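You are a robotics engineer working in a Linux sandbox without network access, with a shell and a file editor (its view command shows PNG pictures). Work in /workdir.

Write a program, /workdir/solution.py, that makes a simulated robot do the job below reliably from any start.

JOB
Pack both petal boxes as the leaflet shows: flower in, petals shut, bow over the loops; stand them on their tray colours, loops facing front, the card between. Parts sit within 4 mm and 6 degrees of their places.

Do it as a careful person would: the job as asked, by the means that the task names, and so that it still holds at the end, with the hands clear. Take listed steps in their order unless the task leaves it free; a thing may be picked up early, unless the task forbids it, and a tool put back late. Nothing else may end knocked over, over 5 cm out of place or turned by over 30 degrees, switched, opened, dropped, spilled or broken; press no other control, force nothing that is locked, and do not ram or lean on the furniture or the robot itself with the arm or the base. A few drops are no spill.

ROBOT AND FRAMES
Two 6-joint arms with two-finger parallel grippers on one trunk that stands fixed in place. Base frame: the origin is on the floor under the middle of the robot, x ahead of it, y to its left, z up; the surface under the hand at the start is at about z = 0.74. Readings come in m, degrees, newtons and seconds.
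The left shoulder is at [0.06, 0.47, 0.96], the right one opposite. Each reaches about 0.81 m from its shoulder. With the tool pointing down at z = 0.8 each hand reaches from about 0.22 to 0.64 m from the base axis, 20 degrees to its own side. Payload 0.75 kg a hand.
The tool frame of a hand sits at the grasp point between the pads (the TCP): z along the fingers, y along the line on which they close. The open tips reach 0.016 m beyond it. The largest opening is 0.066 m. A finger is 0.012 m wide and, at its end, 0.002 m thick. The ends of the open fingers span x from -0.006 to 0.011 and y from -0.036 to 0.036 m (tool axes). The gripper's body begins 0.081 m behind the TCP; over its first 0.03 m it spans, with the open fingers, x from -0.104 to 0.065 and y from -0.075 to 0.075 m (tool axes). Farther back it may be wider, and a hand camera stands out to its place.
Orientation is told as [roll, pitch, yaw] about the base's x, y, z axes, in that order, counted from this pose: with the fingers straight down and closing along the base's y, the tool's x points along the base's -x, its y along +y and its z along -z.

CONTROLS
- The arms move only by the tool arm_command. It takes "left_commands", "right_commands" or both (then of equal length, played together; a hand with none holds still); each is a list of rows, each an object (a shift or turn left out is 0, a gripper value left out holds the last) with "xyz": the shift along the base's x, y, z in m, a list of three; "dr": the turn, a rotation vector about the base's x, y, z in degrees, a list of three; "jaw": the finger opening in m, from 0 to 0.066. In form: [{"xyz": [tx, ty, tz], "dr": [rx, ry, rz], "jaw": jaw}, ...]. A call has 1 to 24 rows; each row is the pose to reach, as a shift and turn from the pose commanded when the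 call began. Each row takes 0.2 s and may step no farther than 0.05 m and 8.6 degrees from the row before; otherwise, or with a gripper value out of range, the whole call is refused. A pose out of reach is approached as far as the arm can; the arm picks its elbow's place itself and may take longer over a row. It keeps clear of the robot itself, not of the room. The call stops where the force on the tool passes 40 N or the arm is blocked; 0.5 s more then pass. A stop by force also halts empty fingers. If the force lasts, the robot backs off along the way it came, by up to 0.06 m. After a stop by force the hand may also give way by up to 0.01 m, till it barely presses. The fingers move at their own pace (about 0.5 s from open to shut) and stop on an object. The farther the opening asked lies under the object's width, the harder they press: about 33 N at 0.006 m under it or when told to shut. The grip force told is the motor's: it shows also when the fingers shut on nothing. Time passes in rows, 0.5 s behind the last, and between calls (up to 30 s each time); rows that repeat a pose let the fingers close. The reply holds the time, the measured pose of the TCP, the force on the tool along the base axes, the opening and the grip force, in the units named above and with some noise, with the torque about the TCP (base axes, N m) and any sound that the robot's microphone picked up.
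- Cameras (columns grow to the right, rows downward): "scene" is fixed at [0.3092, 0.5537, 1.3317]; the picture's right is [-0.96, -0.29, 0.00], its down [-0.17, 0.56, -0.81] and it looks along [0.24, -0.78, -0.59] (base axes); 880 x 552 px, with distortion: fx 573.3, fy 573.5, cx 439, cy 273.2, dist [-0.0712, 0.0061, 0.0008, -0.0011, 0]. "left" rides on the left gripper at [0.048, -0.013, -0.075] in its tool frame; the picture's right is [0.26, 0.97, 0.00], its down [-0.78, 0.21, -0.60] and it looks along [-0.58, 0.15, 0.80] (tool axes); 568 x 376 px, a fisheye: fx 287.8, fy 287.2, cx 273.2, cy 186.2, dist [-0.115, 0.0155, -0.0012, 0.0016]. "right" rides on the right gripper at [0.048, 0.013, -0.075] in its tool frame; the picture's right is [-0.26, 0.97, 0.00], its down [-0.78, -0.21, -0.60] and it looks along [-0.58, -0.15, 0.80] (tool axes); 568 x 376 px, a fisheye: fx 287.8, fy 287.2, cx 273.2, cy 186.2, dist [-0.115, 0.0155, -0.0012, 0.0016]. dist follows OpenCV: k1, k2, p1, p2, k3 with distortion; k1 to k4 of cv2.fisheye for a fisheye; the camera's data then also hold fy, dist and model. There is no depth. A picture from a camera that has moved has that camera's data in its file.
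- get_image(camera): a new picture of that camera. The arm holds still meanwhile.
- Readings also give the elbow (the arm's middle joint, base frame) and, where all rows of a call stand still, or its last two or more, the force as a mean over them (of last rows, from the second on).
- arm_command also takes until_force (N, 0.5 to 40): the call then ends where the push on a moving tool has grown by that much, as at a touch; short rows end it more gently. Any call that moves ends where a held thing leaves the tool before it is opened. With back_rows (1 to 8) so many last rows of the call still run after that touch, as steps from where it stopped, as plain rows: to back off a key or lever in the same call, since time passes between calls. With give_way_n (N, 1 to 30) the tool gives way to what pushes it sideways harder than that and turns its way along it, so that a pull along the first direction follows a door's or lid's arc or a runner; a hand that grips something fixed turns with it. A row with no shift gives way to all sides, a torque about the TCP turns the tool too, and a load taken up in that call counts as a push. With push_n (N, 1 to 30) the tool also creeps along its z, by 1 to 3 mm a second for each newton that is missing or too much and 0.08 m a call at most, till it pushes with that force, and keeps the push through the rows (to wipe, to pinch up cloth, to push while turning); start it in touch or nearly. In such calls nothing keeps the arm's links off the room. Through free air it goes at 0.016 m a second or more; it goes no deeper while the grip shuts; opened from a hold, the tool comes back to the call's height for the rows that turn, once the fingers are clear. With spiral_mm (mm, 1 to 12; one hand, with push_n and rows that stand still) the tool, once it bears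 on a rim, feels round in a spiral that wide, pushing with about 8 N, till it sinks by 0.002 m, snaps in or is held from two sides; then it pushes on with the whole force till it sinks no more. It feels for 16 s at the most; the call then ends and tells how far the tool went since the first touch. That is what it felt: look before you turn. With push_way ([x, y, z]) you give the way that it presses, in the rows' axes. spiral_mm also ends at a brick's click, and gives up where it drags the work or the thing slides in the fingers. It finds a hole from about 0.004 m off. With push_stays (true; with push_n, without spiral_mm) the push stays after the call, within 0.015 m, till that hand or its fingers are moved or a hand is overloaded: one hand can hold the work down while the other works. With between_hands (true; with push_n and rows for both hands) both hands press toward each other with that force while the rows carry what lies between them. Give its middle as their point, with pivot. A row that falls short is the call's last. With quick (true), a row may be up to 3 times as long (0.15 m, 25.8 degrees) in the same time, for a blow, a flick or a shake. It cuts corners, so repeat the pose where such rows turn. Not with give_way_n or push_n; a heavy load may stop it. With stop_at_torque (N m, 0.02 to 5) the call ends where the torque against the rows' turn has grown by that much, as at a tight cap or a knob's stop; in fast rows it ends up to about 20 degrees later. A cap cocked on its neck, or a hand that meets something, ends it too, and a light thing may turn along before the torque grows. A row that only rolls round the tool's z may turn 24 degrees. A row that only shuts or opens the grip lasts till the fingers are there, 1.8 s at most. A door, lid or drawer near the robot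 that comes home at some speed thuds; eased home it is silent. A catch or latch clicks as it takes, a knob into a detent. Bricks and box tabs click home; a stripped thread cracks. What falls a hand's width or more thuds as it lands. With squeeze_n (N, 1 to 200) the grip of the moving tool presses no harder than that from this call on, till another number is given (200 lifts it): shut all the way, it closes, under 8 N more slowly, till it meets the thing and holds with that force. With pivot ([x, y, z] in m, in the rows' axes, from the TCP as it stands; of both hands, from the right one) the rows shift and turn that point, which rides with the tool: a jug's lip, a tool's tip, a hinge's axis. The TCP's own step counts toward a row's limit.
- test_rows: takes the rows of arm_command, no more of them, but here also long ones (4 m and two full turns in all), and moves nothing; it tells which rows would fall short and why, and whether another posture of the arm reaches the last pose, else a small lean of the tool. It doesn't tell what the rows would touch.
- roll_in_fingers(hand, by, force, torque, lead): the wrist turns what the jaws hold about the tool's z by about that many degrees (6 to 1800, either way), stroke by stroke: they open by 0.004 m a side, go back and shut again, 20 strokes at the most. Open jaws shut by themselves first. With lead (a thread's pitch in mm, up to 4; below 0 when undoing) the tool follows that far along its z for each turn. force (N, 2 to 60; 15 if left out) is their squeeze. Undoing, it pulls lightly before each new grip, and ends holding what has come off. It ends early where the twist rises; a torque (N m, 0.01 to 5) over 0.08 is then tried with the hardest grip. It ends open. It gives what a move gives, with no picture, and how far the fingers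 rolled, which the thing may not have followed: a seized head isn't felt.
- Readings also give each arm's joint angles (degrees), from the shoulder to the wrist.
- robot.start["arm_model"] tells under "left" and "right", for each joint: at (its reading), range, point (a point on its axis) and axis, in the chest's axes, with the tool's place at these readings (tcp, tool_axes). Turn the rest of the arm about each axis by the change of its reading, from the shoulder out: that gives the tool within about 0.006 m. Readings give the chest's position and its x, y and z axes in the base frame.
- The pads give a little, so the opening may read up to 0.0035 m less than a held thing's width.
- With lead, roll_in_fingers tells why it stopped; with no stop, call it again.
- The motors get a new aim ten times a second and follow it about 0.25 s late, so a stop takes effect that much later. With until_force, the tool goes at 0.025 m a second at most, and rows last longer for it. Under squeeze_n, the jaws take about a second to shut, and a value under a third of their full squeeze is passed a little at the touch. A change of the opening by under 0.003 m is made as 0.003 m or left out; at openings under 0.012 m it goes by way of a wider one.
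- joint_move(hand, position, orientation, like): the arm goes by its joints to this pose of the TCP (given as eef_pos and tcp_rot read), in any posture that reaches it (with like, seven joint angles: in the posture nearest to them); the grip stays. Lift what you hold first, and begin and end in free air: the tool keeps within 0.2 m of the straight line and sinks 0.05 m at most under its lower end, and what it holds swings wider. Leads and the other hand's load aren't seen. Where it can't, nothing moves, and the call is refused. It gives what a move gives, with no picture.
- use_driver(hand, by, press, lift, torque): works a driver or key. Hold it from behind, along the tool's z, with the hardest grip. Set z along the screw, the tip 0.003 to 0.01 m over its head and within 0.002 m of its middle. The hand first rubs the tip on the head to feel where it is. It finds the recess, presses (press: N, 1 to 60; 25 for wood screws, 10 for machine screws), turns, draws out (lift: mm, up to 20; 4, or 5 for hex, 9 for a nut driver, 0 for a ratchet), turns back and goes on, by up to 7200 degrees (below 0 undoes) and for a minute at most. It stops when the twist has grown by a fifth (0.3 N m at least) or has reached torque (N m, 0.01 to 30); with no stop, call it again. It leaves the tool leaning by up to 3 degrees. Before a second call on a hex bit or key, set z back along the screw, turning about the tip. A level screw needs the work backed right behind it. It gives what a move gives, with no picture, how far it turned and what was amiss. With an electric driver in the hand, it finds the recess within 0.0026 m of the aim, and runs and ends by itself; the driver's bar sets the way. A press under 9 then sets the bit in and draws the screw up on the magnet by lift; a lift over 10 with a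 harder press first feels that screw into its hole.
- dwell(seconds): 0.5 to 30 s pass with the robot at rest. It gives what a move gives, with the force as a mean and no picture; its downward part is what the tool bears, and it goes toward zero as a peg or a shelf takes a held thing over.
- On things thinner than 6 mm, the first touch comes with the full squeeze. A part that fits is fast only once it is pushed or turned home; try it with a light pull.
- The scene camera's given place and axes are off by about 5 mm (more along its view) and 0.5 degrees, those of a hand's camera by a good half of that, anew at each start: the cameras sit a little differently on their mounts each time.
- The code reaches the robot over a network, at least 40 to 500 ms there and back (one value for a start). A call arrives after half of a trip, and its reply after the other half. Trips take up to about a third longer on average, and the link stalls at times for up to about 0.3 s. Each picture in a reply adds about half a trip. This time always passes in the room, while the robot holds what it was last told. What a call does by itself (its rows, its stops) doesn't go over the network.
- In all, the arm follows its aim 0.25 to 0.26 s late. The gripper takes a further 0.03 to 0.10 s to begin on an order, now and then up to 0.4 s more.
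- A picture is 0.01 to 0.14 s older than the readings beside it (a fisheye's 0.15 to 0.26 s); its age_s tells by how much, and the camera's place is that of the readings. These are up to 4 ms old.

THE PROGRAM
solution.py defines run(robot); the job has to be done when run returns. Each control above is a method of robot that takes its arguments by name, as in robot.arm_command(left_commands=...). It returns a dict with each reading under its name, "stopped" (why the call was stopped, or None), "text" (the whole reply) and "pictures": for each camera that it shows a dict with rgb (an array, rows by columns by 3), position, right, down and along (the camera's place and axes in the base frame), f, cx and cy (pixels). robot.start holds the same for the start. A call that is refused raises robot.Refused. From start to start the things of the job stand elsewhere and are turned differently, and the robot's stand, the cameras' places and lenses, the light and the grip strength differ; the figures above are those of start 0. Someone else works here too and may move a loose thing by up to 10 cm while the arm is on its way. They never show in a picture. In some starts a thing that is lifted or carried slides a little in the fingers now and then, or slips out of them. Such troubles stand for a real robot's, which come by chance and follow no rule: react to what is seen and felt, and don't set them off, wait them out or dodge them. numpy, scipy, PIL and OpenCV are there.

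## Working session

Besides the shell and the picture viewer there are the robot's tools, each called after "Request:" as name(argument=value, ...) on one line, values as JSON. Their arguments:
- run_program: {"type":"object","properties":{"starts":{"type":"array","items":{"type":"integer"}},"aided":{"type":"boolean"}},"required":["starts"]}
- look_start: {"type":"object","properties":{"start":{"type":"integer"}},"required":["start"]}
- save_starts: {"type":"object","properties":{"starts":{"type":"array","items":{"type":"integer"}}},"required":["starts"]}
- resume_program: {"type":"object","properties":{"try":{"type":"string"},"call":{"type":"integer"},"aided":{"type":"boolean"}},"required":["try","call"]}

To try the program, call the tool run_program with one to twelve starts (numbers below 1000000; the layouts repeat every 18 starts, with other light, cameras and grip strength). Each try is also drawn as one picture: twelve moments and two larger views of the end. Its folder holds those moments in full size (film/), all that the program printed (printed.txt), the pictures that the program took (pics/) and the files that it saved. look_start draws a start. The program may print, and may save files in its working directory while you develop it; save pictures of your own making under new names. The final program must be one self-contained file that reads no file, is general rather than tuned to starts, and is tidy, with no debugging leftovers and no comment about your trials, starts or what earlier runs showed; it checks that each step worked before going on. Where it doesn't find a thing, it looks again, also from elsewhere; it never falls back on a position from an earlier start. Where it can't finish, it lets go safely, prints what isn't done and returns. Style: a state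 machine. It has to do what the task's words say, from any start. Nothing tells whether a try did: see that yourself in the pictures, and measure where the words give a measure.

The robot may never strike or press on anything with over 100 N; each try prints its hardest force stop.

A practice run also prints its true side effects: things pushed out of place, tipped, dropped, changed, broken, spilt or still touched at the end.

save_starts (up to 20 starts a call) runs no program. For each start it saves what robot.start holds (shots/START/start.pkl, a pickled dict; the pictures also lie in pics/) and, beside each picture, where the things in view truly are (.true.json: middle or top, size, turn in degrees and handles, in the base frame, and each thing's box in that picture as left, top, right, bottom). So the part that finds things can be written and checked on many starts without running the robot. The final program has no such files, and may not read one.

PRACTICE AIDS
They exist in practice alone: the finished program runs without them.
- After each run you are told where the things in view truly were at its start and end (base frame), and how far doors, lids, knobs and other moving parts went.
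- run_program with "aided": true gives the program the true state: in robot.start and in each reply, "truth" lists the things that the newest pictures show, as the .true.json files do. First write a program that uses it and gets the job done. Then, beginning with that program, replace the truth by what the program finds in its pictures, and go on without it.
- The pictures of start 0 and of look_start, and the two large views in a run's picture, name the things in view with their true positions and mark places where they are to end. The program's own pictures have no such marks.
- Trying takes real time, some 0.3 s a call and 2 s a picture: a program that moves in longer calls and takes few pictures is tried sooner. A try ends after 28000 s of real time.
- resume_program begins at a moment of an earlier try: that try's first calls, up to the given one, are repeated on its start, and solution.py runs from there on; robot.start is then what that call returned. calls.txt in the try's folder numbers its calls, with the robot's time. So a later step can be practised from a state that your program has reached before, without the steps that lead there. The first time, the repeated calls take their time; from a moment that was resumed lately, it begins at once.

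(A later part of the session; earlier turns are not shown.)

Request:
run_program(starts=[162,163,164,166,167,169,170,172,173,174,175,178], aided=true)

```text
start 162: the program ran to its end; ended at 686 s after 447 calls; force stops 0; side effects: none; picture: runs/067_start162/film.png
truly, at the start (base frame, m): wooden favour tray middle [0.557, -0.152, 0.749], turned -61.0 degrees; green favour box middle [0.342, 0.002, 0.74], turned -27.0 degrees; yellow wax rose middle [0.522, 0.126, 0.755], turned 118.0 degrees; ribbon bow middle [0.312, 0.101, 0.746], turned 142.0 degrees; pink favour box middle [0.367, -0.254, 0.74], turned -5.0 degrees; purple wax peony middle [0.341, -0.43, 0.75], turned 173.0 degrees; ribbon bow middle [0.454, -0.452, 0.746], turned 91.0 degrees; greeting card middle [0.631, -0.399, 0.773], turned -58.0 degrees; green box left petal middle [0.365, 0.047, 0.752], turned to 72.0 degrees (shut 0.0, open 70.0); green box front loop petal middle [0.292, 0.028, 0.757], turned to 72.0 degrees (shut 0.0, open 70.0); green box back loop petal middle [0.393, -0.024, 0.757], turned to 72.0 degrees (shut 0.0, open 70.0); green box right petal middle [0.319, -0.043, 0.752], turned to 72.0 degrees (shut 0.0, open 70.0); pink box right petal middle [0.363, -0.304, 0.752], turned to 72.0 degrees (shut 0.0, open 70.0); pink box back loop petal middle [0.424, -0.259, 0.757], turned to 72.0 degrees (shut 0.0, open 70.0); pink box left petal middle [0.372, -0.204, 0.752], turned to 72.0 degrees (shut 0.0, open 70.0); pink box front loop petal middle [0.311, -0.249, 0.757], turned to 72.0 degrees (shut 0.0, open 70.0)
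truly, at the end (base frame, m): wooden favour tray middle [0.34, -0.005, 0.749], turned -89.0 degrees; green favour box middle [0.339, 0.085, 0.746], turned -175.0 degrees; yellow wax rose middle [0.339, 0.085, 0.762], turned 63.0 degrees; ribbon bow middle [0.338, 0.084, 0.81], turned 5.0 degrees; pink favour box middle [0.341, -0.095, 0.746], turned 177.0 degrees; purple wax peony middle [0.34, -0.094, 0.757], turned -131.0 degrees; ribbon bow middle [0.34, -0.095, 0.81], turned 177.0 degrees; greeting card middle [0.34, -0.005, 0.771], turned -88.0 degrees; brass finial middle [0.289, 0.48, 0.755], turned -90.0 degrees; green wax tablet middle [0.409, 0.475, 0.785], turned -90.0 degrees; yellow wax tablet middle [0.409, 0.555, 0.785], turned -90.0 degrees; pink wax tablet middle [0.489, 0.475, 0.785], turned -90.0 degrees; tablet holder middle [0.449, 0.515, 0.75], turned -90.0 degrees; blue wax tablet middle [0.489, 0.555, 0.785], turned -90.0 degrees; pink box left petal middle [0.34, -0.122, 0.772], turned to 5.4 degrees (shut 0.0, open 70.0); green box right petal middle [0.337, 0.111, 0.772], turned to 5.4 degrees (shut 0.0, open 70.0)
truly, parts that move: green box left petal turns from 0 (shut) to 70 (open) degrees: 72 at the start, -0 to 84 on the way, 4.4 at the end; green box front loop petal turns from 0 (shut) to 70 (open) degrees: 72 at the start, -0 to 73.4 on the way, -0 at the end; green box back loop petal turns from 0 (shut) to 70 (open) degrees: 72 at the start, -0 to 72 on the way, -0 at the end; green box right petal turns from 0 (shut) to 70 (open) degrees: 72 at the start, -0 to 73.3 on the way, 5.4 at the end; pink box right petal turns from 0 (shut) to 70 (open) degrees: 72 at the start, -0 to 84 on the way, 4.4 at the end; pink box back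 loop petal turns from 0 (shut) to 70 (open) degrees: 72 at the start, -0 to 72 on the way, -0 at the end; pink box left petal turns from 0 (shut) to 70 (open) degrees: 72 at the start, -0 to 73.3 on the way, 5.4 at the end; pink box front loop petal turns from 0 (shut) to 70 (open) degrees: 72 at the start, -0 to 72 on the way, -0 at the end

start 163: the program ran to its end; ended at 644 s after 415 calls; force stops 0; side effects: none; picture: runs/067_start163/film.png
truly, at the start (base frame, m): wooden favour tray middle [0.492, -0.032, 0.749], turned -88.0 degrees; green favour box middle [0.292, 0.112, 0.74], turned 114.0 degrees; yellow wax rose middle [0.465, 0.148, 0.755], turned 100.0 degrees; ribbon bow middle [0.297, 0.232, 0.746], turned -26.0 degrees; pink favour box middle [0.36, -0.079, 0.74], turned -93.0 degrees; purple wax peony middle [0.218, -0.264, 0.75], turned 77.0 degrees; ribbon bow middle [0.267, -0.403, 0.746], turned 141.0 degrees; greeting card middle [0.415, -0.261, 0.773], turned -78.0 degrees; green box front loop petal middle [0.315, 0.06, 0.757], turned to 72.1 degrees (shut 0.0, open 70.0); green box right petal middle [0.338, 0.133, 0.752], turned to 72.2 degrees (shut 0.0, open 70.0); green box back loop petal middle [0.269, 0.164, 0.757], turned to 72.1 degrees (shut 0.0, open 70.0); green box left petal middle [0.246, 0.091, 0.752], turned to 72.2 degrees (shut 0.0, open 70.0); pink box front loop petal middle [0.363, -0.022, 0.757], turned to 72.1 degrees (shut 0.0, open 70.0); pink box back loop petal middle [0.357, -0.136, 0.757], turned to 72.1 degrees (shut 0.0, open 70.0); card holder middle [0.415, -0.261, 0.75], turned -78.0 degrees; pink box right petal middle [0.309, -0.076, 0.752], turned to 72.2 degrees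 (shut 0.0, open 70.0)
truly, at the end (base frame, m): wooden favour tray middle [0.336, -0.004, 0.749], turned -89.0 degrees; green favour box middle [0.335, 0.086, 0.746], turned 5.0 degrees; yellow wax rose middle [0.336, 0.086, 0.762], turned -43.0 degrees; ribbon bow middle [0.336, 0.086, 0.81], turned -175.0 degrees; pink favour box middle [0.337, -0.094, 0.746], turned 177.0 degrees; purple wax peony middle [0.335, -0.095, 0.757], turned 100.0 degrees; ribbon bow middle [0.336, -0.093, 0.81], turned -3.0 degrees; greeting card middle [0.336, -0.003, 0.771], turned -88.0 degrees; green wax tablet middle [0.359, 0.575, 0.785], turned -90.0 degrees; pink wax tablet middle [0.439, 0.575, 0.785], turned -90.0 degrees; tablet holder middle [0.399, 0.615, 0.75], turned -90.0 degrees; card holder middle [0.414, -0.261, 0.75], turned -79.0 degrees; blue wax tablet middle [0.439, 0.655, 0.785], turned -90.0 degrees; pink box left petal middle [0.335, -0.12, 0.772], turned to 5.1 degrees (shut 0.0, open 70.0); green box left petal middle [0.333, 0.113, 0.772], turned to 5.1 degrees (shut 0.0, open 70.0); pink box back loop petal middle [0.315, -0.092, 0.779], turned to -0.0 degrees (shut 0.0, open 70.0)
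truly, parts that move: green box front loop petal turns from 0 (shut) to 70 (open) degrees: 72.1 at the start, -0 to 72.1 on the way, -0 at the end; green box right petal turns from 0 (shut) to 70 (open) degrees: 72.2 at the start, -0 to 84 on the way, 4.8 at the end; green box back loop petal turns from 0 (shut) to 70 (open) degrees: 72.1 at the start, -0 to 72.1 on the way, -0 at the end; green box left petal turns from 0 (shut) to 70 (open) degrees: 72.2 at the start, -0 to 74 on the way, 5.1 at the end; pink box front loop petal turns from 0 (shut) to 70 (open) degrees: 72.1 at the start, -0 to 72.1 on the way, -0 at the end; pink box back loop petal turns from 0 (shut) to 70 (open) degrees: 72.1 at the start, -0 to 72.1 on the way, -0 at the end; pink box right petal turns from 0 (shut) to 70 (open) degrees: 72.2 at the start, -0 to 84 on the way, 4.8 at the end; pink box left petal turns from 0 (shut) to 70 (open) degrees: 72.2 at the start, -0 to 73.3 on the way, 5.1 at the end

start 164: the program ran to its end; ended at 700 s after 464 calls; force stops 0; side effects: none; picture: runs/067_start164/film.png
truly, at the start (base frame, m): wooden favour tray middle [0.494, -0.03, 0.749], turned -90.0 degrees; green favour box middle [0.342, 0.115, 0.74], turned 18.0 degrees; yellow wax rose middle [0.437, 0.32, 0.755], turned 142.0 degrees; ribbon bow middle [0.369, 0.027, 0.746], turned -159.0 degrees; pink favour box middle [0.303, -0.093, 0.74], turned 171.0 degrees; purple wax peony middle [0.377, -0.043, 0.75], turned 18.0 degrees; ribbon bow middle [0.287, -0.26, 0.746], turned -86.0 degrees; greeting card middle [0.477, -0.262, 0.773], turned -110.0 degrees; green box back loop petal middle [0.397, 0.132, 0.757], turned to 72.1 degrees (shut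 0.0, open 70.0); pink box front loop petal middle [0.36, -0.102, 0.757], turned to 72.1 degrees (shut 0.0, open 70.0); green box left petal middle [0.327, 0.163, 0.752], turned to 72.2 degrees (shut 0.0, open 70.0); green box right petal middle [0.358, 0.067, 0.752], turned to 72.2 degrees (shut 0.0, open 70.0); pink box left petal middle [0.296, -0.143, 0.752], turned to 72.2 degrees (shut 0.0, open 70.0); green box front loop petal middle [0.288, 0.097, 0.757], turned to 72.1 degrees (shut 0.0, open 70.0); card holder middle [0.477, -0.262, 0.75], turned -110.0 degrees; pink box right petal middle [0.311, -0.043, 0.752], turned to 72.2 degrees (shut 0.0, open 70.0)
truly, at the end (base frame, m): wooden favour tray middle [0.339, -0.002, 0.749], turned -90.0 degrees; green favour box middle [0.34, 0.088, 0.746], turned -176.0 degrees; yellow wax rose middle [0.34, 0.088, 0.762], turned 57.0 degrees; ribbon bow middle [0.339, 0.088, 0.81], turned 4.0 degrees; pink favour box middle [0.338, -0.092, 0.746], turned -4.0 degrees; ribbon bow middle [0.337, -0.092, 0.81], turned -4.0 degrees; greeting card middle [0.339, -0.001, 0.771], turned -89.0 degrees; green wax tablet middle [0.359, 0.575, 0.785], turned -90.0 degrees; brass finial middle [0.239, 0.58, 0.755], turned -90.0 degrees; pink wax tablet middle [0.439, 0.575, 0.785], turned -90.0 degrees; tablet holder middle [0.399, 0.615, 0.75], turned -90.0 degrees; blue wax tablet middle [0.439, 0.655, 0.785], turned -90.0 degrees; card holder middle [0.477, -0.262, 0.75], turned -110.0 degrees; pink box right petal middle [0.336, -0.119, 0.772], turned to 5.3 degrees (shut 0.0, open 70.0); green box right petal middle [0.338, 0.114, 0.772], turned to 4.8 degrees (shut 0.0, open 70.0); pink box front loop petal middle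 [0.317, -0.09, 0.779], turned to -0.0 degrees (shut 0.0, open 70.0)
truly, parts that move: green box back loop petal turns from 0 (shut) to 70 (open) degrees: 72.1 at the start, -0 to 72.1 on the way, -0 at the end; pink box front loop petal turns from 0 (shut) to 70 (open) degrees: 72.1 at the start, -0 to 72.1 on the way, -0 at the end; green box left petal turns from 0 (shut) to 70 (open) degrees: 72.2 at the start, -0 to 84 on the way, 4.8 at the end; green box right petal turns from 0 (shut) to 70 (open) degrees: 72.2 at the start, -0 to 72.8 on the way, 4.8 at the end; pink box left petal turns from 0 (shut) to 70 (open) degrees: 72.2 at the start, -0 to 84 on the way, 4.6 at the end; green box front loop petal turns from 0 (shut) to 70 (open) degrees: 72.1 at the start, -0 to 72.1 on the way, -0 at the end; pink box right petal turns from 0 (shut) to 70 (open) degrees: 72.2 at the start, -0 to 73.7 on the way, 5.3 at the end; pink box back loop petal turns from 0 (shut) to 70 (open) degrees: 72.1 at the start, -0 to 72.1 on the way, -0 at the end

start 166: the program ran to its end; ended at 751 s after 480 calls; force stops 0; side effects: none; picture: runs/067_start166/film.png
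truly, at the start (base frame, m): wooden favour tray middle [0.52, -0.048, 0.749], turned -96.0 degrees; green favour box middle [0.335, 0.046, 0.74], turned -70.0 degrees; yellow wax rose middle [0.365, 0.196, 0.755], turned 17.0 degrees; ribbon bow middle [0.503, 0.259, 0.746], turned -86.0 degrees; pink favour box middle [0.408, -0.22, 0.74], turned -58.0 degrees; purple wax peony middle [0.326, -0.136, 0.75], turned 133.0 degrees; ribbon bow middle [0.411, -0.083, 0.746], turned -37.0 degrees; greeting card middle [0.541, -0.324, 0.773], turned -104.0 degrees; green box front loop petal middle [0.315, 0.099, 0.757], turned to 72.1 degrees (shut 0.0, open 70.0); green box left petal middle [0.382, 0.063, 0.752], turned to 72.2 degrees (shut 0.0, open 70.0); green box back loop petal middle [0.354, -0.008, 0.757], turned to 72.1 degrees (shut 0.0, open 70.0); green box right petal middle [0.287, 0.028, 0.752], turned to 72.2 degrees (shut 0.0, open 70.0); pink box front loop petal middle [0.378, -0.172, 0.757], turned to 72.1 degrees (shut 0.0, open 70.0); pink box right petal middle [0.366, -0.247, 0.752], turned to 72.2 degrees (shut 0.0, open 70.0); pink box left petal middle [0.451, -0.193, 0.752], turned to 72.2 degrees (shut 0.0, open 70.0); pink box back loop petal middle [0.439, -0.268, 0.757], turned to 72.1 degrees (shut 0.0, open 70.0)
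truly, at the end (base frame, m): wooden favour tray middle [0.333, 0.004, 0.749], turned -90.0 degrees; green favour box middle [0.333, 0.094, 0.746], turned -176.0 degrees; yellow wax rose middle [0.334, 0.093, 0.762], turned -39.0 degrees; ribbon bow middle [0.334, 0.094, 0.81], turned -176.0 degrees; pink favour box middle [0.332, -0.086, 0.746], turned 176.0 degrees; purple wax peony middle [0.331, -0.084, 0.757], turned -140.0 degrees; ribbon bow middle [0.331, -0.086, 0.81], turned 176.0 degrees; greeting card middle [0.333, 0.005, 0.771], turned -89.0 degrees; green wax tablet middle [0.409, 0.525, 0.785], turned -90.0 degrees; yellow wax tablet middle [0.409, 0.605, 0.785], turned -90.0 degrees; tablet holder middle [0.449, 0.565, 0.75], turned -90.0 degrees; blue wax tablet middle [0.489, 0.605, 0.785], turned -90.0 degrees; card holder middle [0.541, -0.324, 0.75], turned -104.0 degrees; green box right petal middle [0.331, 0.121, 0.772], turned to 5.1 degrees (shut 0.0, open 70.0); pink box left petal middle [0.33, -0.112, 0.772], turned to 4.7 degrees (shut 0.0, open 70.0); green box back loop petal middle [0.312, 0.093, 0.779], turned to -0.0 degrees (shut 0.0, open 70.0)
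truly, parts that move: green box front loop petal turns from 0 (shut) to 70 (open) degrees: 72.1 at the start, -0 to 72.1 on the way, -0 at the end; green box left petal turns from 0 (shut) to 70 (open) degrees: 72.2 at the start, -0 to 84 on the way, 4.6 at the end; green box back loop petal turns from 0 (shut) to 70 (open) degrees: 72.1 at the start, -0 to 72.1 on the way, -0 at the end; green box right petal turns from 0 (shut) to 70 (open) degrees: 72.2 at the start, -0 to 73.3 on the way, 5.1 at the end; pink box front loop petal turns from 0 (shut) to 70 (open) degrees: 72.1 at the start, -0 to 72.1 on the way, -0 at the end; pink box right petal turns from 0 (shut) to 70 (open) degrees: 72.2 at the start, -0 to 84 on the way, 5 at the end; pink box left petal turns from 0 (shut) to 70 (open) degrees: 72.2 at the start, -0 to 72.4 on the way, 4.7 at the end; pink box back loop petal turns from 0 (shut) to 70 (open) degrees: 72.1 at the start, -0 to 72.1 on the way, -0 at the end
BOW: the grip on the first bow is 0 mm wide

start 167: the program ran to its end; ended at 288 s after 153 calls; force stops 0; side effects: none; picture: runs/067_start167/film.png
truly, at the start (base frame, m): wooden favour tray middle [0.487, -0.017, 0.749], turned -86.0 degrees; green favour box middle [0.302, 0.021, 0.74], turned -6.0 degrees; yellow wax rose middle [0.399, 0.183, 0.755], turned -36.0 degrees; ribbon bow middle [0.537, 0.184, 0.746], turned 5.0 degrees; pink favour box middle [0.362, -0.145, 0.74], turned -160.0 degrees; purple wax peony middle [0.271, -0.295, 0.75], turned 83.0 degrees; ribbon bow middle [0.37, -0.247, 0.746], turned 8.0 degrees; greeting card middle [0.479, -0.275, 0.773], turned -95.0 degrees; pink box left petal middle [0.38, -0.193, 0.752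], turned to 72.2 degrees (shut 0.0, open 70.0); pink box back loop petal middle [0.309, -0.165, 0.757], turned to 72.1 degrees (shut 0.0, open 70.0); pink box front loop petal middle [0.416, -0.126, 0.757], turned to 72.1 degrees (shut 0.0, open 70.0); pink box right petal middle [0.345, -0.098, 0.752], turned to 72.2 degrees (shut 0.0, open 70.0); card holder middle [0.479, -0.275, 0.75], turned -95.0 degrees; green box right petal middle [0.297, -0.029, 0.752], turned to 72.2 degrees (shut 0.0, open 70.0); green box left petal middle [0.307, 0.072, 0.752], turned to 72.2 degrees (shut 0.0, open 70.0); green box back loop petal middle [0.359, 0.016, 0.757], turned to 72.1 degrees (shut 0.0, open 70.0)
truly, at the end (base frame, m): wooden favour tray middle [0.487, -0.017, 0.749], turned -86.0 degrees; green favour box middle [0.302, 0.021, 0.74], turned -6.0 degrees; yellow wax rose middle [0.399, 0.183, 0.755], turned -36.0 degrees; ribbon bow middle [0.537, 0.184, 0.746], turned 5.0 degrees; pink favour box middle [0.362, -0.145, 0.74], turned -160.0 degrees; purple wax peony middle [0.271, -0.295, 0.75], turned 83.0 degrees; ribbon bow middle [0.37, -0.247, 0.746], turned 8.0 degrees; greeting card middle [0.479, -0.275, 0.773], turned -95.0 degrees; green wax tablet middle [0.359, 0.575, 0.785], turned -90.0 degrees; brass finial middle [0.239, 0.58, 0.755], turned -90.0 degrees; card holder middle [0.479, -0.275, 0.75], turned -95.0 degrees; pink wax tablet middle [0.439, 0.575, 0.785], turned -90.0 degrees; yellow wax tablet middle [0.359, 0.655, 0.785], turned -90.0 degrees; tablet holder middle [0.399, 0.615, 0.75], turned -90.0 degrees; pink box left petal middle [0.38, -0.193, 0.752], turned to 72.2 degrees (shut 0.0, open 70.0); favour box leaflet middle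 [0.669, -0.128, 0.873], turned -86.0 degrees
truly, parts that move: pink box left petal turns from 0 (shut) to 70 (open) degrees: 72.2 at the start, 72.2 to 72.2 on the way, 72.2 at the end; pink box back loop petal turns from 0 (shut) to 70 (open) degrees: 72.1 at the start, 72.1 to 72.1 on the way, 72.1 at the end; pink box front loop petal turns from 0 (shut) to 70 (open) degrees: 72.1 at the start, 72.1 to 72.1 on the way, 72.1 at the end; pink box right petal turns from 0 (shut) to 70 (open) degrees: 72.2 at the start, 72.2 to 72.2 on the way, 72.2 at the end; green box right petal turns from 0 (shut) to 70 (open) degrees: 72.2 at the start, 72.2 to 72.2 on the way, 72.2 at the end; green box left petal turns from 0 (shut) to 70 (open) degrees: 72.2 at the start, 72.2 to 72.2 on the way, 72.2 at the end; green box back loop petal turns from 0 (shut) to 70 (open) degrees: 72.1 at the start, 72.1 to 72.1 on the way, 72.1 at the end; green box front loop petal turns from 0 (shut) to 70 (open) degrees: 72.1 at the start, 72.1 to 72.1 on the way, 72.1 at the end
SURVEY: not found: card
SURVEY: not found: card
SURVEY: not found: card
SURVEY: not found: card
SURVEY: not found: card

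start 169: the program ran to its end; ended at 621 s after 398 calls; force stops 0; side effects: none; picture: runs/067_start169/film.png
truly, at the start (base frame, m): wooden favour tray middle [0.502, -0.042, 0.749], turned -91.0 degrees; green favour box middle [0.397, 0.125, 0.74], turned -49.0 degrees; yellow wax rose middle [0.494, 0.175, 0.755], turned -58.0 degrees; ribbon bow middle [0.323, 0.31, 0.746], turned -149.0 degrees; pink favour box middle [0.311, -0.132, 0.74], turned 62.0 degrees; purple wax peony middle [0.399, -0.394, 0.75], turned 167.0 degrees; ribbon bow middle [0.406, -0.037, 0.746], turned 106.0 degrees; greeting card middle [0.491, -0.292, 0.773], turned -113.0 degrees; green box front loop petal middle [0.36, 0.167, 0.757], turned to 72.1 degrees (shut 0.0, open 70.0); green box right petal middle [0.36, 0.091, 0.752], turned to 72.2 degrees (shut 0.0, open 70.0); pink box right petal middle [0.355, -0.156, 0.752], turned to 72.2 degrees (shut 0.0, open 70.0); pink box front loop petal middle [0.284, -0.182, 0.757], turned to 72.1 degrees (shut 0.0, open 70.0); green box back loop petal middle [0.435, 0.082, 0.757], turned to 72.1 degrees (shut 0.0, open 70.0); green box left petal middle [0.435, 0.158, 0.752], turned to 72.2 degrees (shut 0.0, open 70.0); pink box back loop petal middle [0.338, -0.082, 0.757], turned to 72.1 degrees (shut 0.0, open 70.0); pink box left petal middle [0.266, -0.108, 0.752], turned to 72.2 degrees (shut 0.0, open 70.0)
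truly, at the end (base frame, m): wooden favour tray middle [0.336, 0.002, 0.749], turned -90.0 degrees; green favour box middle [0.336, 0.092, 0.746], turned -176.0 degrees; yellow wax rose middle [0.336, 0.091, 0.762], turned -171.0 degrees; ribbon bow middle [0.337, 0.092, 0.81], turned 4.0 degrees; pink favour box middle [0.336, -0.088, 0.746], turned 176.0 degrees; ribbon bow middle [0.335, -0.088, 0.81], turned 176.0 degrees; greeting card middle [0.336, 0.003, 0.771], turned -89.0 degrees; green wax tablet middle [0.359, 0.575, 0.785], turned -90.0 degrees; brass finial middle [0.239, 0.58, 0.755], turned -90.0 degrees; pink wax tablet middle [0.439, 0.575, 0.785], turned -90.0 degrees; tablet holder middle [0.399, 0.615, 0.75], turned -90.0 degrees; blue wax tablet middle [0.439, 0.655, 0.785], turned -90.0 degrees; card holder middle [0.49, -0.292, 0.75], turned -113.0 degrees; green box right petal middle [0.335, 0.119, 0.772], turned to 5.2 degrees (shut 0.0, open 70.0); pink box left petal middle [0.335, -0.115, 0.772], turned to 5.0 degrees (shut 0.0, open 70.0); green box back loop petal middle [0.315, 0.09, 0.779], turned to -0.0 degrees (shut 0.0, open 70.0)
truly, parts that move: green box front loop petal turns from 0 (shut) to 70 (open) degrees: 72.1 at the start, -0 to 72.1 on the way, -0 at the end; green box right petal turns from 0 (shut) to 70 (open) degrees: 72.2 at the start, -0 to 84 on the way, 5.2 at the end; pink box right petal turns from 0 (shut) to 70 (open) degrees: 72.2 at the start, -0 to 84 on the way, 4.8 at the end; pink box front loop petal turns from 0 (shut) to 70 (open) degrees: 72.1 at the start, -0 to 72.1 on the way, -0 at the end; green box back loop petal turns from 0 (shut) to 70 (open) degrees: 72.1 at the start, -0 to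 72.1 on the way, -0 at the end; green box left petal turns from 0 (shut) to 70 (open) degrees: 72.2 at the start, -0 to 84 on the way, 4.6 at the end; pink box back loop petal turns from 0 (shut) to 70 (open) degrees: 72.1 at the start, -0 to 72.1 on the way, -0 at the end; pink box left petal turns from 0 (shut) to 70 (open) degrees: 72.2 at the start, -0 to 73 on the way, 5 at the end

start 170: the program ran to its end; ended at 739 s after 457 calls; force stops 0; side effects: none; picture: runs/067_start170/film.png
truly, at the start (base frame, m): wooden favour tray middle [0.557, -0.061, 0.749], turned -94.0 degrees; green favour box middle [0.348, -0.223, 0.74], turned -24.0 degrees; yellow wax rose middle [0.252, 0.259, 0.755], turned 107.0 degrees; ribbon bow middle [0.402, 0.106, 0.746], turned -96.0 degrees; pink favour box middle [0.381, -0.369, 0.74], turned 23.0 degrees; purple wax peony middle [0.434, -0.157, 0.75], turned 55.0 degrees; ribbon bow middle [0.367, -0.046, 0.746], turned -70.0 degrees; greeting card middle [0.52, -0.277, 0.773], turned -76.0 degrees; green box left petal middle [0.368, -0.177, 0.752], turned to 72.2 degrees (shut 0.0, open 70.0); green box back loop petal middle [0.4, -0.245, 0.757], turned to 72.1 degrees (shut 0.0, open 70.0); green box front loop petal middle [0.296, -0.2, 0.757], turned to 72.1 degrees (shut 0.0, open 70.0); green box right petal middle [0.328, -0.269, 0.752], turned to 72.2 degrees (shut 0.0, open 70.0); pink box left petal middle [0.361, -0.323, 0.752], turned to 72.2 degrees (shut 0.0, open 70.0); pink box back loop petal middle [0.433, -0.347, 0.757], turned to 72.1 degrees (shut 0.0, open 70.0); card holder middle [0.52, -0.277, 0.75], turned -76.0 degrees; pink box front loop petal middle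 [0.329, -0.392, 0.757], turned to 72.1 degrees (shut 0.0, open 70.0)
truly, at the end (base frame, m): wooden favour tray middle [0.335, -0.003, 0.749], turned -90.0 degrees; green favour box middle [0.335, 0.087, 0.746], turned -176.0 degrees; ribbon bow middle [0.336, 0.087, 0.81], turned -176.0 degrees; pink favour box middle [0.336, -0.093, 0.746], turned 176.0 degrees; ribbon bow middle [0.337, -0.093, 0.81], turned -4.0 degrees; greeting card middle [0.335, -0.003, 0.771], turned -89.0 degrees; green wax tablet middle [0.409, 0.525, 0.785], turned -90.0 degrees; yellow wax tablet middle [0.409, 0.605, 0.785], turned -90.0 degrees; tablet holder middle [0.449, 0.565, 0.75], turned -90.0 degrees; card holder middle [0.519, -0.277, 0.75], turned -77.0 degrees; pink box left petal middle [0.334, -0.12, 0.772], turned to 4.8 degrees (shut 0.0, open 70.0); green box right petal middle [0.333, 0.113, 0.772], turned to 4.7 degrees (shut 0.0, open 70.0); pink box back loop petal middle [0.315, -0.092, 0.779], turned to -0.0 degrees (shut 0.0, open 70.0); pink box front loop petal middle [0.357, -0.095, 0.779], turned to -0.0 degrees (shut 0.0, open 70.0); green box back loop petal middle [0.313, 0.085, 0.779], turned to -0.0 degrees (shut 0.0, open 70.0); green box front loop petal middle [0.356, 0.088, 0.779], turned to -0.0 degrees (shut 0.0, open 70.0)
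truly, parts that move: green box left petal turns from 0 (shut) to 70 (open) degrees: 72.2 at the start, -0 to 84 on the way, 5 at the end; green box back loop petal turns from 0 (shut) to 70 (open) degrees: 72.1 at the start, -0 to 72.1 on the way, -0 at the end; green box front loop petal turns from 0 (shut) to 70 (open) degrees: 72.1 at the start, -0 to 72.1 on the way, -0 at the end; green box right petal turns from 0 (shut) to 70 (open) degrees: 72.2 at the start, -0 to 84 on the way, 4.7 at the end; pink box left petal turns from 0 (shut) to 70 (open) degrees: 72.2 at the start, -0 to 73.4 on the way, 4.8 at the end; pink box back loop petal turns from 0 (shut) to 70 (open) degrees: 72.1 at the start, -0 to 72.1 on the way, -0 at the end; pink box front loop petal turns from 0 (shut) to 70 (open) degrees: 72.1 at the start, -0 to 75.4 on the way, -0 at the end; pink box right petal turns from 0 (shut) to 70 (open) degrees: 72.2 at the start, -0 to 84 on the way, 5 at the end

start 172: the program ran to its end; ended at 578 s after 354 calls; force stops 0; side effects: none; picture: runs/067_start172/film.png
truly, at the start (base frame, m): wooden favour tray middle [0.572, -0.06, 0.749], turned -103.0 degrees; green favour box middle [0.41, 0.061, 0.74], turned -173.0 degrees; yellow wax rose middle [0.477, 0.335, 0.755], turned -32.0 degrees; ribbon bow middle [0.602, 0.183, 0.746], turned -80.0 degrees; pink favour box middle [0.413, -0.065, 0.74], turned -145.0 degrees; purple wax peony middle [0.31, -0.331, 0.75], turned 143.0 degrees; ribbon bow middle [0.44, -0.406, 0.746], turned 143.0 degrees; greeting card middle [0.652, -0.321, 0.773], turned -62.0 degrees; green box right petal middle [0.404, 0.111, 0.752], turned to 72.2 degrees (shut 0.0,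 open 70.0); green box back loop petal middle [0.354, 0.054, 0.757], turned to 72.1 degrees (shut 0.0, open 70.0); green box front loop petal middle [0.466, 0.068, 0.757], turned to 72.1 degrees (shut 0.0, open 70.0); green box left petal middle [0.416, 0.011, 0.752], turned to 72.2 degrees (shut 0.0, open 70.0); pink box right petal middle [0.384, -0.024, 0.752], turned to 72.2 degrees (shut 0.0, open 70.0); pink box front loop petal middle [0.46, -0.033, 0.757], turned to 72.1 degrees (shut 0.0, open 70.0); pink box back loop petal middle [0.366, -0.098, 0.757], turned to 72.1 degrees (shut 0.0, open 70.0); pink box left petal middle [0.442, -0.107, 0.752], turned to 72.2 degrees (shut 0.0, open 70.0)
truly, at the end (base frame, m): wooden favour tray middle [0.338, -0.003, 0.749], turned -92.0 degrees; green favour box middle [0.34, 0.086, 0.746], turned 2.0 degrees; yellow wax rose middle [0.341, 0.086, 0.762], turned -87.0 degrees; ribbon bow middle [0.34, 0.086, 0.81], turned -178.0 degrees; pink favour box middle [0.336, -0.093, 0.746], turned -6.0 degrees; purple wax peony middle [0.336, -0.092, 0.757], turned -164.0 degrees; ribbon bow middle [0.337, -0.093, 0.81], turned -6.0 degrees; greeting card middle [0.652, -0.321, 0.773], turned -62.0 degrees; green wax tablet middle [0.409, 0.575, 0.785], turned -90.0 degrees; yellow wax tablet middle [0.409, 0.655, 0.785], turned -90.0 degrees; pink wax tablet middle [0.489, 0.575, 0.785], turned -90.0 degrees; tablet holder middle [0.449, 0.615, 0.75], turned -90.0 degrees; blue wax tablet middle [0.489, 0.655, 0.785], turned -90.0 degrees; pink box right petal middle [0.333, -0.12, 0.772], turned to 6.3 degrees (shut 0.0, open 70.0); green box left petal middle [0.34, 0.114, 0.772], turned to 7.3 degrees (shut 0.0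, open 70.0); pink box front loop petal middle [0.314, -0.091, 0.779], turned to -0.0 degrees (shut 0.0, open 70.0)
truly, parts that move: green box right petal turns from 0 (shut) to 70 (open) degrees: 72.2 at the start, -0 to 84 on the way, 4.6 at the end; green box back loop petal turns from 0 (shut) to 70 (open) degrees: 72.1 at the start, -0 to 72.1 on the way, -0 at the end; green box front loop petal turns from 0 (shut) to 70 (open) degrees: 72.1 at the start, -0 to 72.1 on the way, -0 at the end; green box left petal turns from 0 (shut) to 70 (open) degrees: 72.2 at the start, -0 to 73.2 on the way, 7.3 at the end; pink box right petal turns from 0 (shut) to 70 (open) degrees: 72.2 at the start, -0 to 73.6 on the way, 6.3 at the end; pink box front loop petal turns from 0 (shut) to 70 (open) degrees: 72.1 at the start, -0 to 72.1 on the way, -0 at the end; pink box back loop petal turns from 0 (shut) to 70 (open) degrees: 72.1 at the start, -0 to 72.1 on the way, -0 at the end; pink box left petal turns from 0 (shut) to 70 (open) degrees: 72.2 at the start, -0 to 84 on the way, 3.5 at the end
BOW: a move was stopped: stopped in row 8 (left hand): the held thing left the tool; the commanded pose is now the measured one
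RECOVER: the first bow has slipped out of the fingers
CARD: no grip takes the card where it is to go
CARD: no grip takes the card where it is to go
CARD: no grip takes the card where it is to go

start 173: the program ran to its end; ended at 830 s after 472 calls; force stops 0; side effects: none; picture: runs/067_start173/film.png
truly, at the start (base frame, m): wooden favour tray middle [0.504, 0.009, 0.749], turned 76.0 degrees; green favour box middle [0.311, 0.022, 0.74], turned -178.0 degrees; yellow wax rose middle [0.442, 0.359, 0.755], turned 98.0 degrees; ribbon bow middle [0.307, 0.285, 0.746], turned 158.0 degrees; pink favour box middle [0.377, -0.188, 0.74], turned -109.0 degrees; purple wax peony middle [0.497, -0.184, 0.75], turned 145.0 degrees; ribbon bow middle [0.385, -0.343, 0.746], turned -123.0 degrees; greeting card middle [0.518, -0.306, 0.773], turned -90.0 degrees; pink box back loop petal middle [0.358, -0.242, 0.757], turned to 72.1 degrees (shut 0.0, open 70.0); green box right petal middle [0.309, 0.072, 0.752], turned to 72.2 degrees (shut 0.0, open 70.0); pink box right petal middle [0.329, -0.172, 0.752], turned to 72.2 degrees (shut 0.0, open 70.0); green box front loop petal middle [0.368, 0.024, 0.757], turned to 72.1 degrees (shut 0.0, open 70.0); pink box left petal middle [0.424, -0.205, 0.752], turned to 72.2 degrees (shut 0.0, open 70.0); pink box front loop petal middle [0.395, -0.135, 0.757], turned to 72.1 degrees (shut 0.0, open 70.0); green box back loop petal middle [0.254, 0.02, 0.757], turned to 72.1 degrees (shut 0.0, open 70.0); green box left petal middle [0.313, -0.028, 0.752], turned to 72.2 degrees (shut 0.0, open 70.0)
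truly, at the end (base frame, m): wooden favour tray middle [0.345, -0.004, 0.749], turned 89.0 degrees; green favour box middle [0.344, -0.094, 0.746], turned -5.0 degrees; yellow wax rose middle [0.344, -0.095, 0.762], turned 154.0 degrees; ribbon bow middle [0.345, 0.086, 0.81], turned 3.0 degrees; pink favour box middle [0.346, 0.086, 0.746], turned 3.0 degrees; purple wax peony middle [0.345, 0.085, 0.757], turned 157.0 degrees; ribbon bow middle [0.345, -0.094, 0.81], turned -5.0 degrees; greeting card middle [0.345, -0.003, 0.771], turned -90.0 degrees; green wax tablet middle [0.359, 0.575, 0.785], turned -90.0 degrees; brass finial middle [0.239, 0.58, 0.755], turned -90.0 degrees; pink wax tablet middle [0.439, 0.575, 0.785], turned -90.0 degrees; yellow wax tablet middle [0.359, 0.655, 0.785], turned -90.0 degrees; tablet holder middle [0.399, 0.615, 0.75], turned -90.0 degrees; blue wax tablet middle [0.439, 0.655, 0.785], turned -90.0 degrees; card holder middle [0.517, -0.306, 0.75], turned -91.0 degrees; green box right petal middle [0.342, -0.12, 0.772], turned to 4.8 degrees (shut 0.0, open 70.0)
truly, parts that move: pink box back loop petal turns from 0 (shut) to 70 (open) degrees: 72.1 at the start, -0 to 72.1 on the way, -0 at the end; green box right petal turns from 0 (shut) to 70 (open) degrees: 72.2 at the start, -0 to 73.2 on the way, 4.8 at the end; pink box right petal turns from 0 (shut) to 70 (open) degrees: 72.2 at the start, -0 to 84 on the way, 4.1 at the end; green box front loop petal turns from 0 (shut) to 70 (open) degrees: 72.1 at the start, -0 to 72.1 on the way, -0 at the end; pink box left petal turns from 0 (shut) to 70 (open) degrees: 72.2 at the start, -0 to 84 on the way, 5.7 at the end; pink box front loop petal turns from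 0 (shut) to 70 (open) degrees: 72.1 at the start, -0 to 72.1 on the way, -0 at the end; green box back loop petal turns from 0 (shut) to 70 (open) degrees: 72.1 at the start, -0 to 72.1 on the way, -0 at the end; green box left petal turns from 0 (shut) to 70 (open) degrees: 72.2 at the start, -0 to 84 on the way, 5 at the end

start 174: the program ran to its end; ended at 757 s after 471 calls; force stops 0; side effects: none; picture: runs/067_start174/film.png
truly, at the start (base frame, m): wooden favour tray middle [0.491, -0.019, 0.749], turned -90.0 degrees; green favour box middle [0.314, 0.003, 0.74], turned -26.0 degrees; yellow wax rose middle [0.324, 0.128, 0.755], turned 6.0 degrees; ribbon bow middle [0.378, 0.411, 0.746], turned 145.0 degrees; pink favour box middle [0.369, -0.118, 0.74], turned -12.0 degrees; purple wax peony middle [0.613, -0.215, 0.75], turned 84.0 degrees; ribbon bow middle [0.326, -0.338, 0.746], turned -126.0 degrees; greeting card middle [0.461, -0.27, 0.773], turned -85.0 degrees; green box left petal middle [0.337, 0.048, 0.752], turned to 72.2 degrees (shut 0.0, open 70.0); pink box right petal middle [0.359, -0.168, 0.752], turned to 72.2 degrees (shut 0.0, open 70.0); pink box back loop petal middle [0.425, -0.13, 0.757], turned to 72.1 degrees (shut 0.0, open 70.0); green box front loop petal middle [0.263, 0.028, 0.757], turned to 72.1 degrees (shut 0.0, open 70.0); pink box front loop petal middle [0.314, -0.107, 0.757], turned to 72.1 degrees (shut 0.0, open 70.0); green box back loop petal middle [0.365, -0.022, 0.757], turned to 72.1 degrees (shut 0.0, open 70.0); card holder middle [0.461, -0.27, 0.75], turned -85.0 degrees; pink box left petal middle [0.379, -0.069, 0.752], turned to 72.2 degrees (shut 0.0, open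 70.0)
truly, at the end (base frame, m): wooden favour tray middle [0.337, -0.004, 0.749], turned -91.0 degrees; green favour box middle [0.339, 0.086, 0.746], turned -177.0 degrees; yellow wax rose middle [0.339, 0.086, 0.762], turned -47.0 degrees; ribbon bow middle [0.34, 0.086, 0.81], turned 3.0 degrees; pink favour box middle [0.336, -0.094, 0.746], turned 175.0 degrees; purple wax peony middle [0.336, -0.093, 0.757], turned 168.0 degrees; ribbon bow middle [0.335, -0.093, 0.81], turned -5.0 degrees; greeting card middle [0.337, -0.003, 0.771], turned -90.0 degrees; green wax tablet middle [0.359, 0.575, 0.785], turned -90.0 degrees; brass finial middle [0.239, 0.58, 0.755], turned -90.0 degrees; pink wax tablet middle [0.439, 0.575, 0.785], turned -90.0 degrees; yellow wax tablet middle [0.359, 0.655, 0.785], turned -90.0 degrees; tablet holder middle [0.399, 0.615, 0.75], turned -90.0 degrees; blue wax tablet middle [0.439, 0.655, 0.785], turned -90.0 degrees; card holder middle [0.458, -0.271, 0.75], turned -85.0 degrees; pink box left petal middle [0.334, -0.12, 0.772], turned to 5.6 degrees (shut 0.0, open 70.0)
truly, parts that move: green box left petal turns from 0 (shut) to 70 (open) degrees: 72.2 at the start, -0 to 84 on the way, 4.9 at the end; pink box right petal turns from 0 (shut) to 70 (open) degrees: 72.2 at the start, -0 to 84 on the way, 5 at the end; pink box back loop petal turns from 0 (shut) to 70 (open) degrees: 72.1 at the start, -0 to 72.1 on the way, -0 at the end; green box front loop petal turns from 0 (shut) to 70 (open) degrees: 72.1 at the start, -0 to 72.1 on the way, -0 at the end; pink box front loop petal turns from 0 (shut) to 70 (open) degrees: 72.1 at the start, -0 to 72.1 on the way, -0 at the end; green box back loop petal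 turns from 0 (shut) to 70 (open) degrees: 72.1 at the start, -0 to 72.1 on the way, -0 at the end; pink box left petal turns from 0 (shut) to 70 (open) degrees: 72.2 at the start, -0 to 73.1 on the way, 5.6 at the end; green box right petal turns from 0 (shut) to 70 (open) degrees: 72.2 at the start, -0 to 72.9 on the way, 4.9 at the end
BOW: the grip on the second bow is 0 mm wide

start 175: the program ran to its end; ended at 582 s after 403 calls; force stops 0; side effects: none; picture: runs/067_start175/film.png
truly, at the start (base frame, m): wooden favour tray middle [0.473, -0.048, 0.749], turned -81.0 degrees; green favour box middle [0.283, 0.049, 0.74], turned -90.0 degrees; yellow wax rose middle [0.554, 0.172, 0.755], turned 83.0 degrees; ribbon bow middle [0.311, 0.233, 0.746], turned 119.0 degrees; pink favour box middle [0.345, -0.138, 0.74], turned -7.0 degrees; purple wax peony middle [0.262, -0.308, 0.75], turned -2.0 degrees; ribbon bow middle [0.268, -0.214, 0.746], turned -7.0 degrees; greeting card middle [0.433, -0.258, 0.773], turned -92.0 degrees; green box front loop petal middle [0.283, 0.105, 0.757], turned to 72.1 degrees (shut 0.0, open 70.0); green box left petal middle [0.333, 0.049, 0.752], turned to 72.2 degrees (shut 0.0, open 70.0); card holder middle [0.433, -0.258, 0.75], turned -92.0 degrees; green box back loop petal middle [0.283, -0.008, 0.757], turned to 72.1 degrees (shut 0.0, open 70.0); pink box back loop petal middle [0.401, -0.145, 0.757], turned to 72.0 degrees (shut 0.0, open 70.0); green box right petal middle [0.233, 0.049, 0.752], turned to 72.2 degrees (shut 0.0, open 70.0); pink box right petal middle [0.339, -0.188, 0.752], turned to 72.0 degrees (shut 0.0, open 70.0); pink box front loop petal middle [0.289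, -0.132, 0.757], turned to 72.0 degrees (shut 0.0, open 70.0)
truly, at the end (base frame, m): wooden favour tray middle [0.336, -0.008, 0.749], turned -90.0 degrees; green favour box middle [0.336, 0.082, 0.746], turned -176.0 degrees; yellow wax rose middle [0.335, 0.083, 0.762], turned 28.0 degrees; ribbon bow middle [0.338, 0.083, 0.81], turned 4.0 degrees; pink favour box middle [0.336, -0.097, 0.746], turned 176.0 degrees; purple wax peony middle [0.336, -0.096, 0.757], turned 113.0 degrees; ribbon bow middle [0.337, -0.097, 0.81], turned 176.0 degrees; greeting card middle [0.336, -0.007, 0.771], turned -89.0 degrees; green wax tablet middle [0.359, 0.575, 0.785], turned -90.0 degrees; pink wax tablet middle [0.439, 0.575, 0.785], turned -90.0 degrees; tablet holder middle [0.399, 0.615, 0.75], turned -90.0 degrees; blue wax tablet middle [0.439, 0.655, 0.785], turned -90.0 degrees; card holder middle [0.433, -0.258, 0.75], turned -92.0 degrees; pink box left petal middle [0.334, -0.124, 0.772], turned to 5.2 degrees (shut 0.0, open 70.0); green box right petal middle [0.335, 0.109, 0.772], turned to 4.7 degrees (shut 0.0, open 70.0); pink box back loop petal middle [0.314, -0.096, 0.779], turned to -0.0 degrees (shut 0.0, open 70.0)
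truly, parts that move: green box front loop petal turns from 0 (shut) to 70 (open) degrees: 72.1 at the start, -0 to 72.1 on the way, -0 at the end; green box left petal turns from 0 (shut) to 70 (open) degrees: 72.2 at the start, -0 to 84 on the way, 5.1 at the end; green box back loop petal turns from 0 (shut) to 70 (open) degrees: 72.1 at the start, -0 to 72.1 on the way, -0 at the end; pink box back loop petal turns from 0 (shut) to 70 (open) degrees: 72 at the start, -0 to 72 on the way, -0 at the end; green box right petal turns from 0 (shut) to 70 (open) degrees: 72.2 at the start, -0 to 72.3 on the way, 4.7 at the end; pink box right petal turns from 0 (shut) to 70 (open) degrees: 72 at the start, -0 to 84 on the way, 4.7 at the end; pink box front loop petal turns from 0 (shut) to 70 (open) degrees: 72 at the start, -0 to 72 on the way, -0 at the end; pink box left petal turns from 0 (shut) to 70 (open) degrees: 72 at the start, -0 to 73 on the way, 5.2 at the end

start 178: the program ran to its end; ended at 678 s after 472 calls; force stops 0; side effects: none; picture: runs/067_start178/film.png
truly, at the start (base frame, m): wooden favour tray middle [0.584, 0.024, 0.749], turned -82.0 degrees; green favour box middle [0.381, 0.165, 0.74], turned 133.0 degrees; yellow wax rose middle [0.514, 0.226, 0.755], turned 72.0 degrees; ribbon bow middle [0.434, -0.061, 0.746], turned 64.0 degrees; pink favour box middle [0.374, -0.146, 0.74], turned 173.0 degrees; purple wax peony middle [0.516, -0.251, 0.75], turned 112.0 degrees; ribbon bow middle [0.291, -0.192, 0.746], turned -21.0 degrees; greeting card middle [0.661, -0.297, 0.773], turned -116.0 degrees; green box left petal middle [0.344, 0.131, 0.752], turned to 72.2 degrees (shut 0.0, open 70.0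); green box back loop petal middle [0.343, 0.207, 0.757], turned to 72.1 degrees (shut 0.0, open 70.0); pink box back loop petal middle [0.318, -0.139, 0.757], turned to 72.1 degrees (shut 0.0, open 70.0); green box front loop petal middle [0.419, 0.123, 0.757], turned to 72.1 degrees (shut 0.0, open 70.0); pink box left petal middle [0.367, -0.196, 0.752], turned to 72.2 degrees (shut 0.0, open 70.0); green box right petal middle [0.418, 0.199, 0.752], turned to 72.2 degrees (shut 0.0, open 70.0); pink box right petal middle [0.38, -0.096, 0.752], turned to 72.2 degrees (shut 0.0, open 70.0); pink box front loop petal middle [0.43, -0.153, 0.757], turned to 72.1 degrees (shut 0.0, open 70.0)
truly, at the end (base frame, m): wooden favour tray middle [0.333, 0.001, 0.749], turned -89.0 degrees; green favour box middle [0.331, 0.091, 0.746], turned 5.0 degrees; yellow wax rose middle [0.33, 0.091, 0.762], turned 16.0 degrees; ribbon bow middle [0.332, 0.091, 0.81], turned 5.0 degrees; pink favour box middle [0.335, -0.089, 0.746], turned -3.0 degrees; purple wax peony middle [0.334, -0.089, 0.757], turned 167.0 degrees; ribbon bow middle [0.336, -0.089, 0.81], turned 177.0 degrees; greeting card middle [0.333, 0.001, 0.771], turned -88.0 degrees; brass finial middle [0.289, 0.58, 0.755], turned -90.0 degrees; green wax tablet middle [0.409, 0.575, 0.785], turned -90.0 degrees; yellow wax tablet middle [0.409, 0.655, 0.785], turned -90.0 degrees; pink wax tablet middle [0.489, 0.575, 0.785], turned -90.0 degrees; tablet holder middle [0.449, 0.615, 0.75], turned -90.0 degrees; blue wax tablet middle [0.489, 0.655, 0.785], turned -90.0 degrees; green box left petal middle [0.328, 0.117, 0.772], turned to 4.9 degrees (shut 0.0, open 70.0); pink box right petal middle [0.333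, -0.116, 0.772], turned to 5.5 degrees (shut 0.0, open 70.0)
truly, parts that move: green box left petal turns from 0 (shut) to 70 (open) degrees: 72.2 at the start, -0 to 72.8 on the way, 4.9 at the end; green box back loop petal turns from 0 (shut) to 70 (open) degrees: 72.1 at the start, -0 to 72.1 on the way, -0 at the end; pink box back loop petal turns from 0 (shut) to 70 (open) degrees: 72.1 at the start, -0 to 72.1 on the way, -0 at the end; green box front loop petal turns from 0 (shut) to 70 (open) degrees: 72.1 at the start, -0 to 72.1 on the way, -0 at the end; pink box left petal turns from 0 (shut) to 70 (open) degrees: 72.2 at the start, -0 to 84 on the way, 4.3 at the end; green box right petal turns from 0 (shut) to 70 (open) degrees: 72.2 at the start, -0 to 84 on the way, 4.8 at the end; pink box right petal turns from 0 (shut) to 70 (open) degrees: 72.2 at the start, -0 to 80.5 on the way, 5.5 at the end; pink box front loop petal turns from 0 (shut) to 70 (open) degrees: 72.1 at the start, -0 to 72.4 on the way, -0 at the end
```

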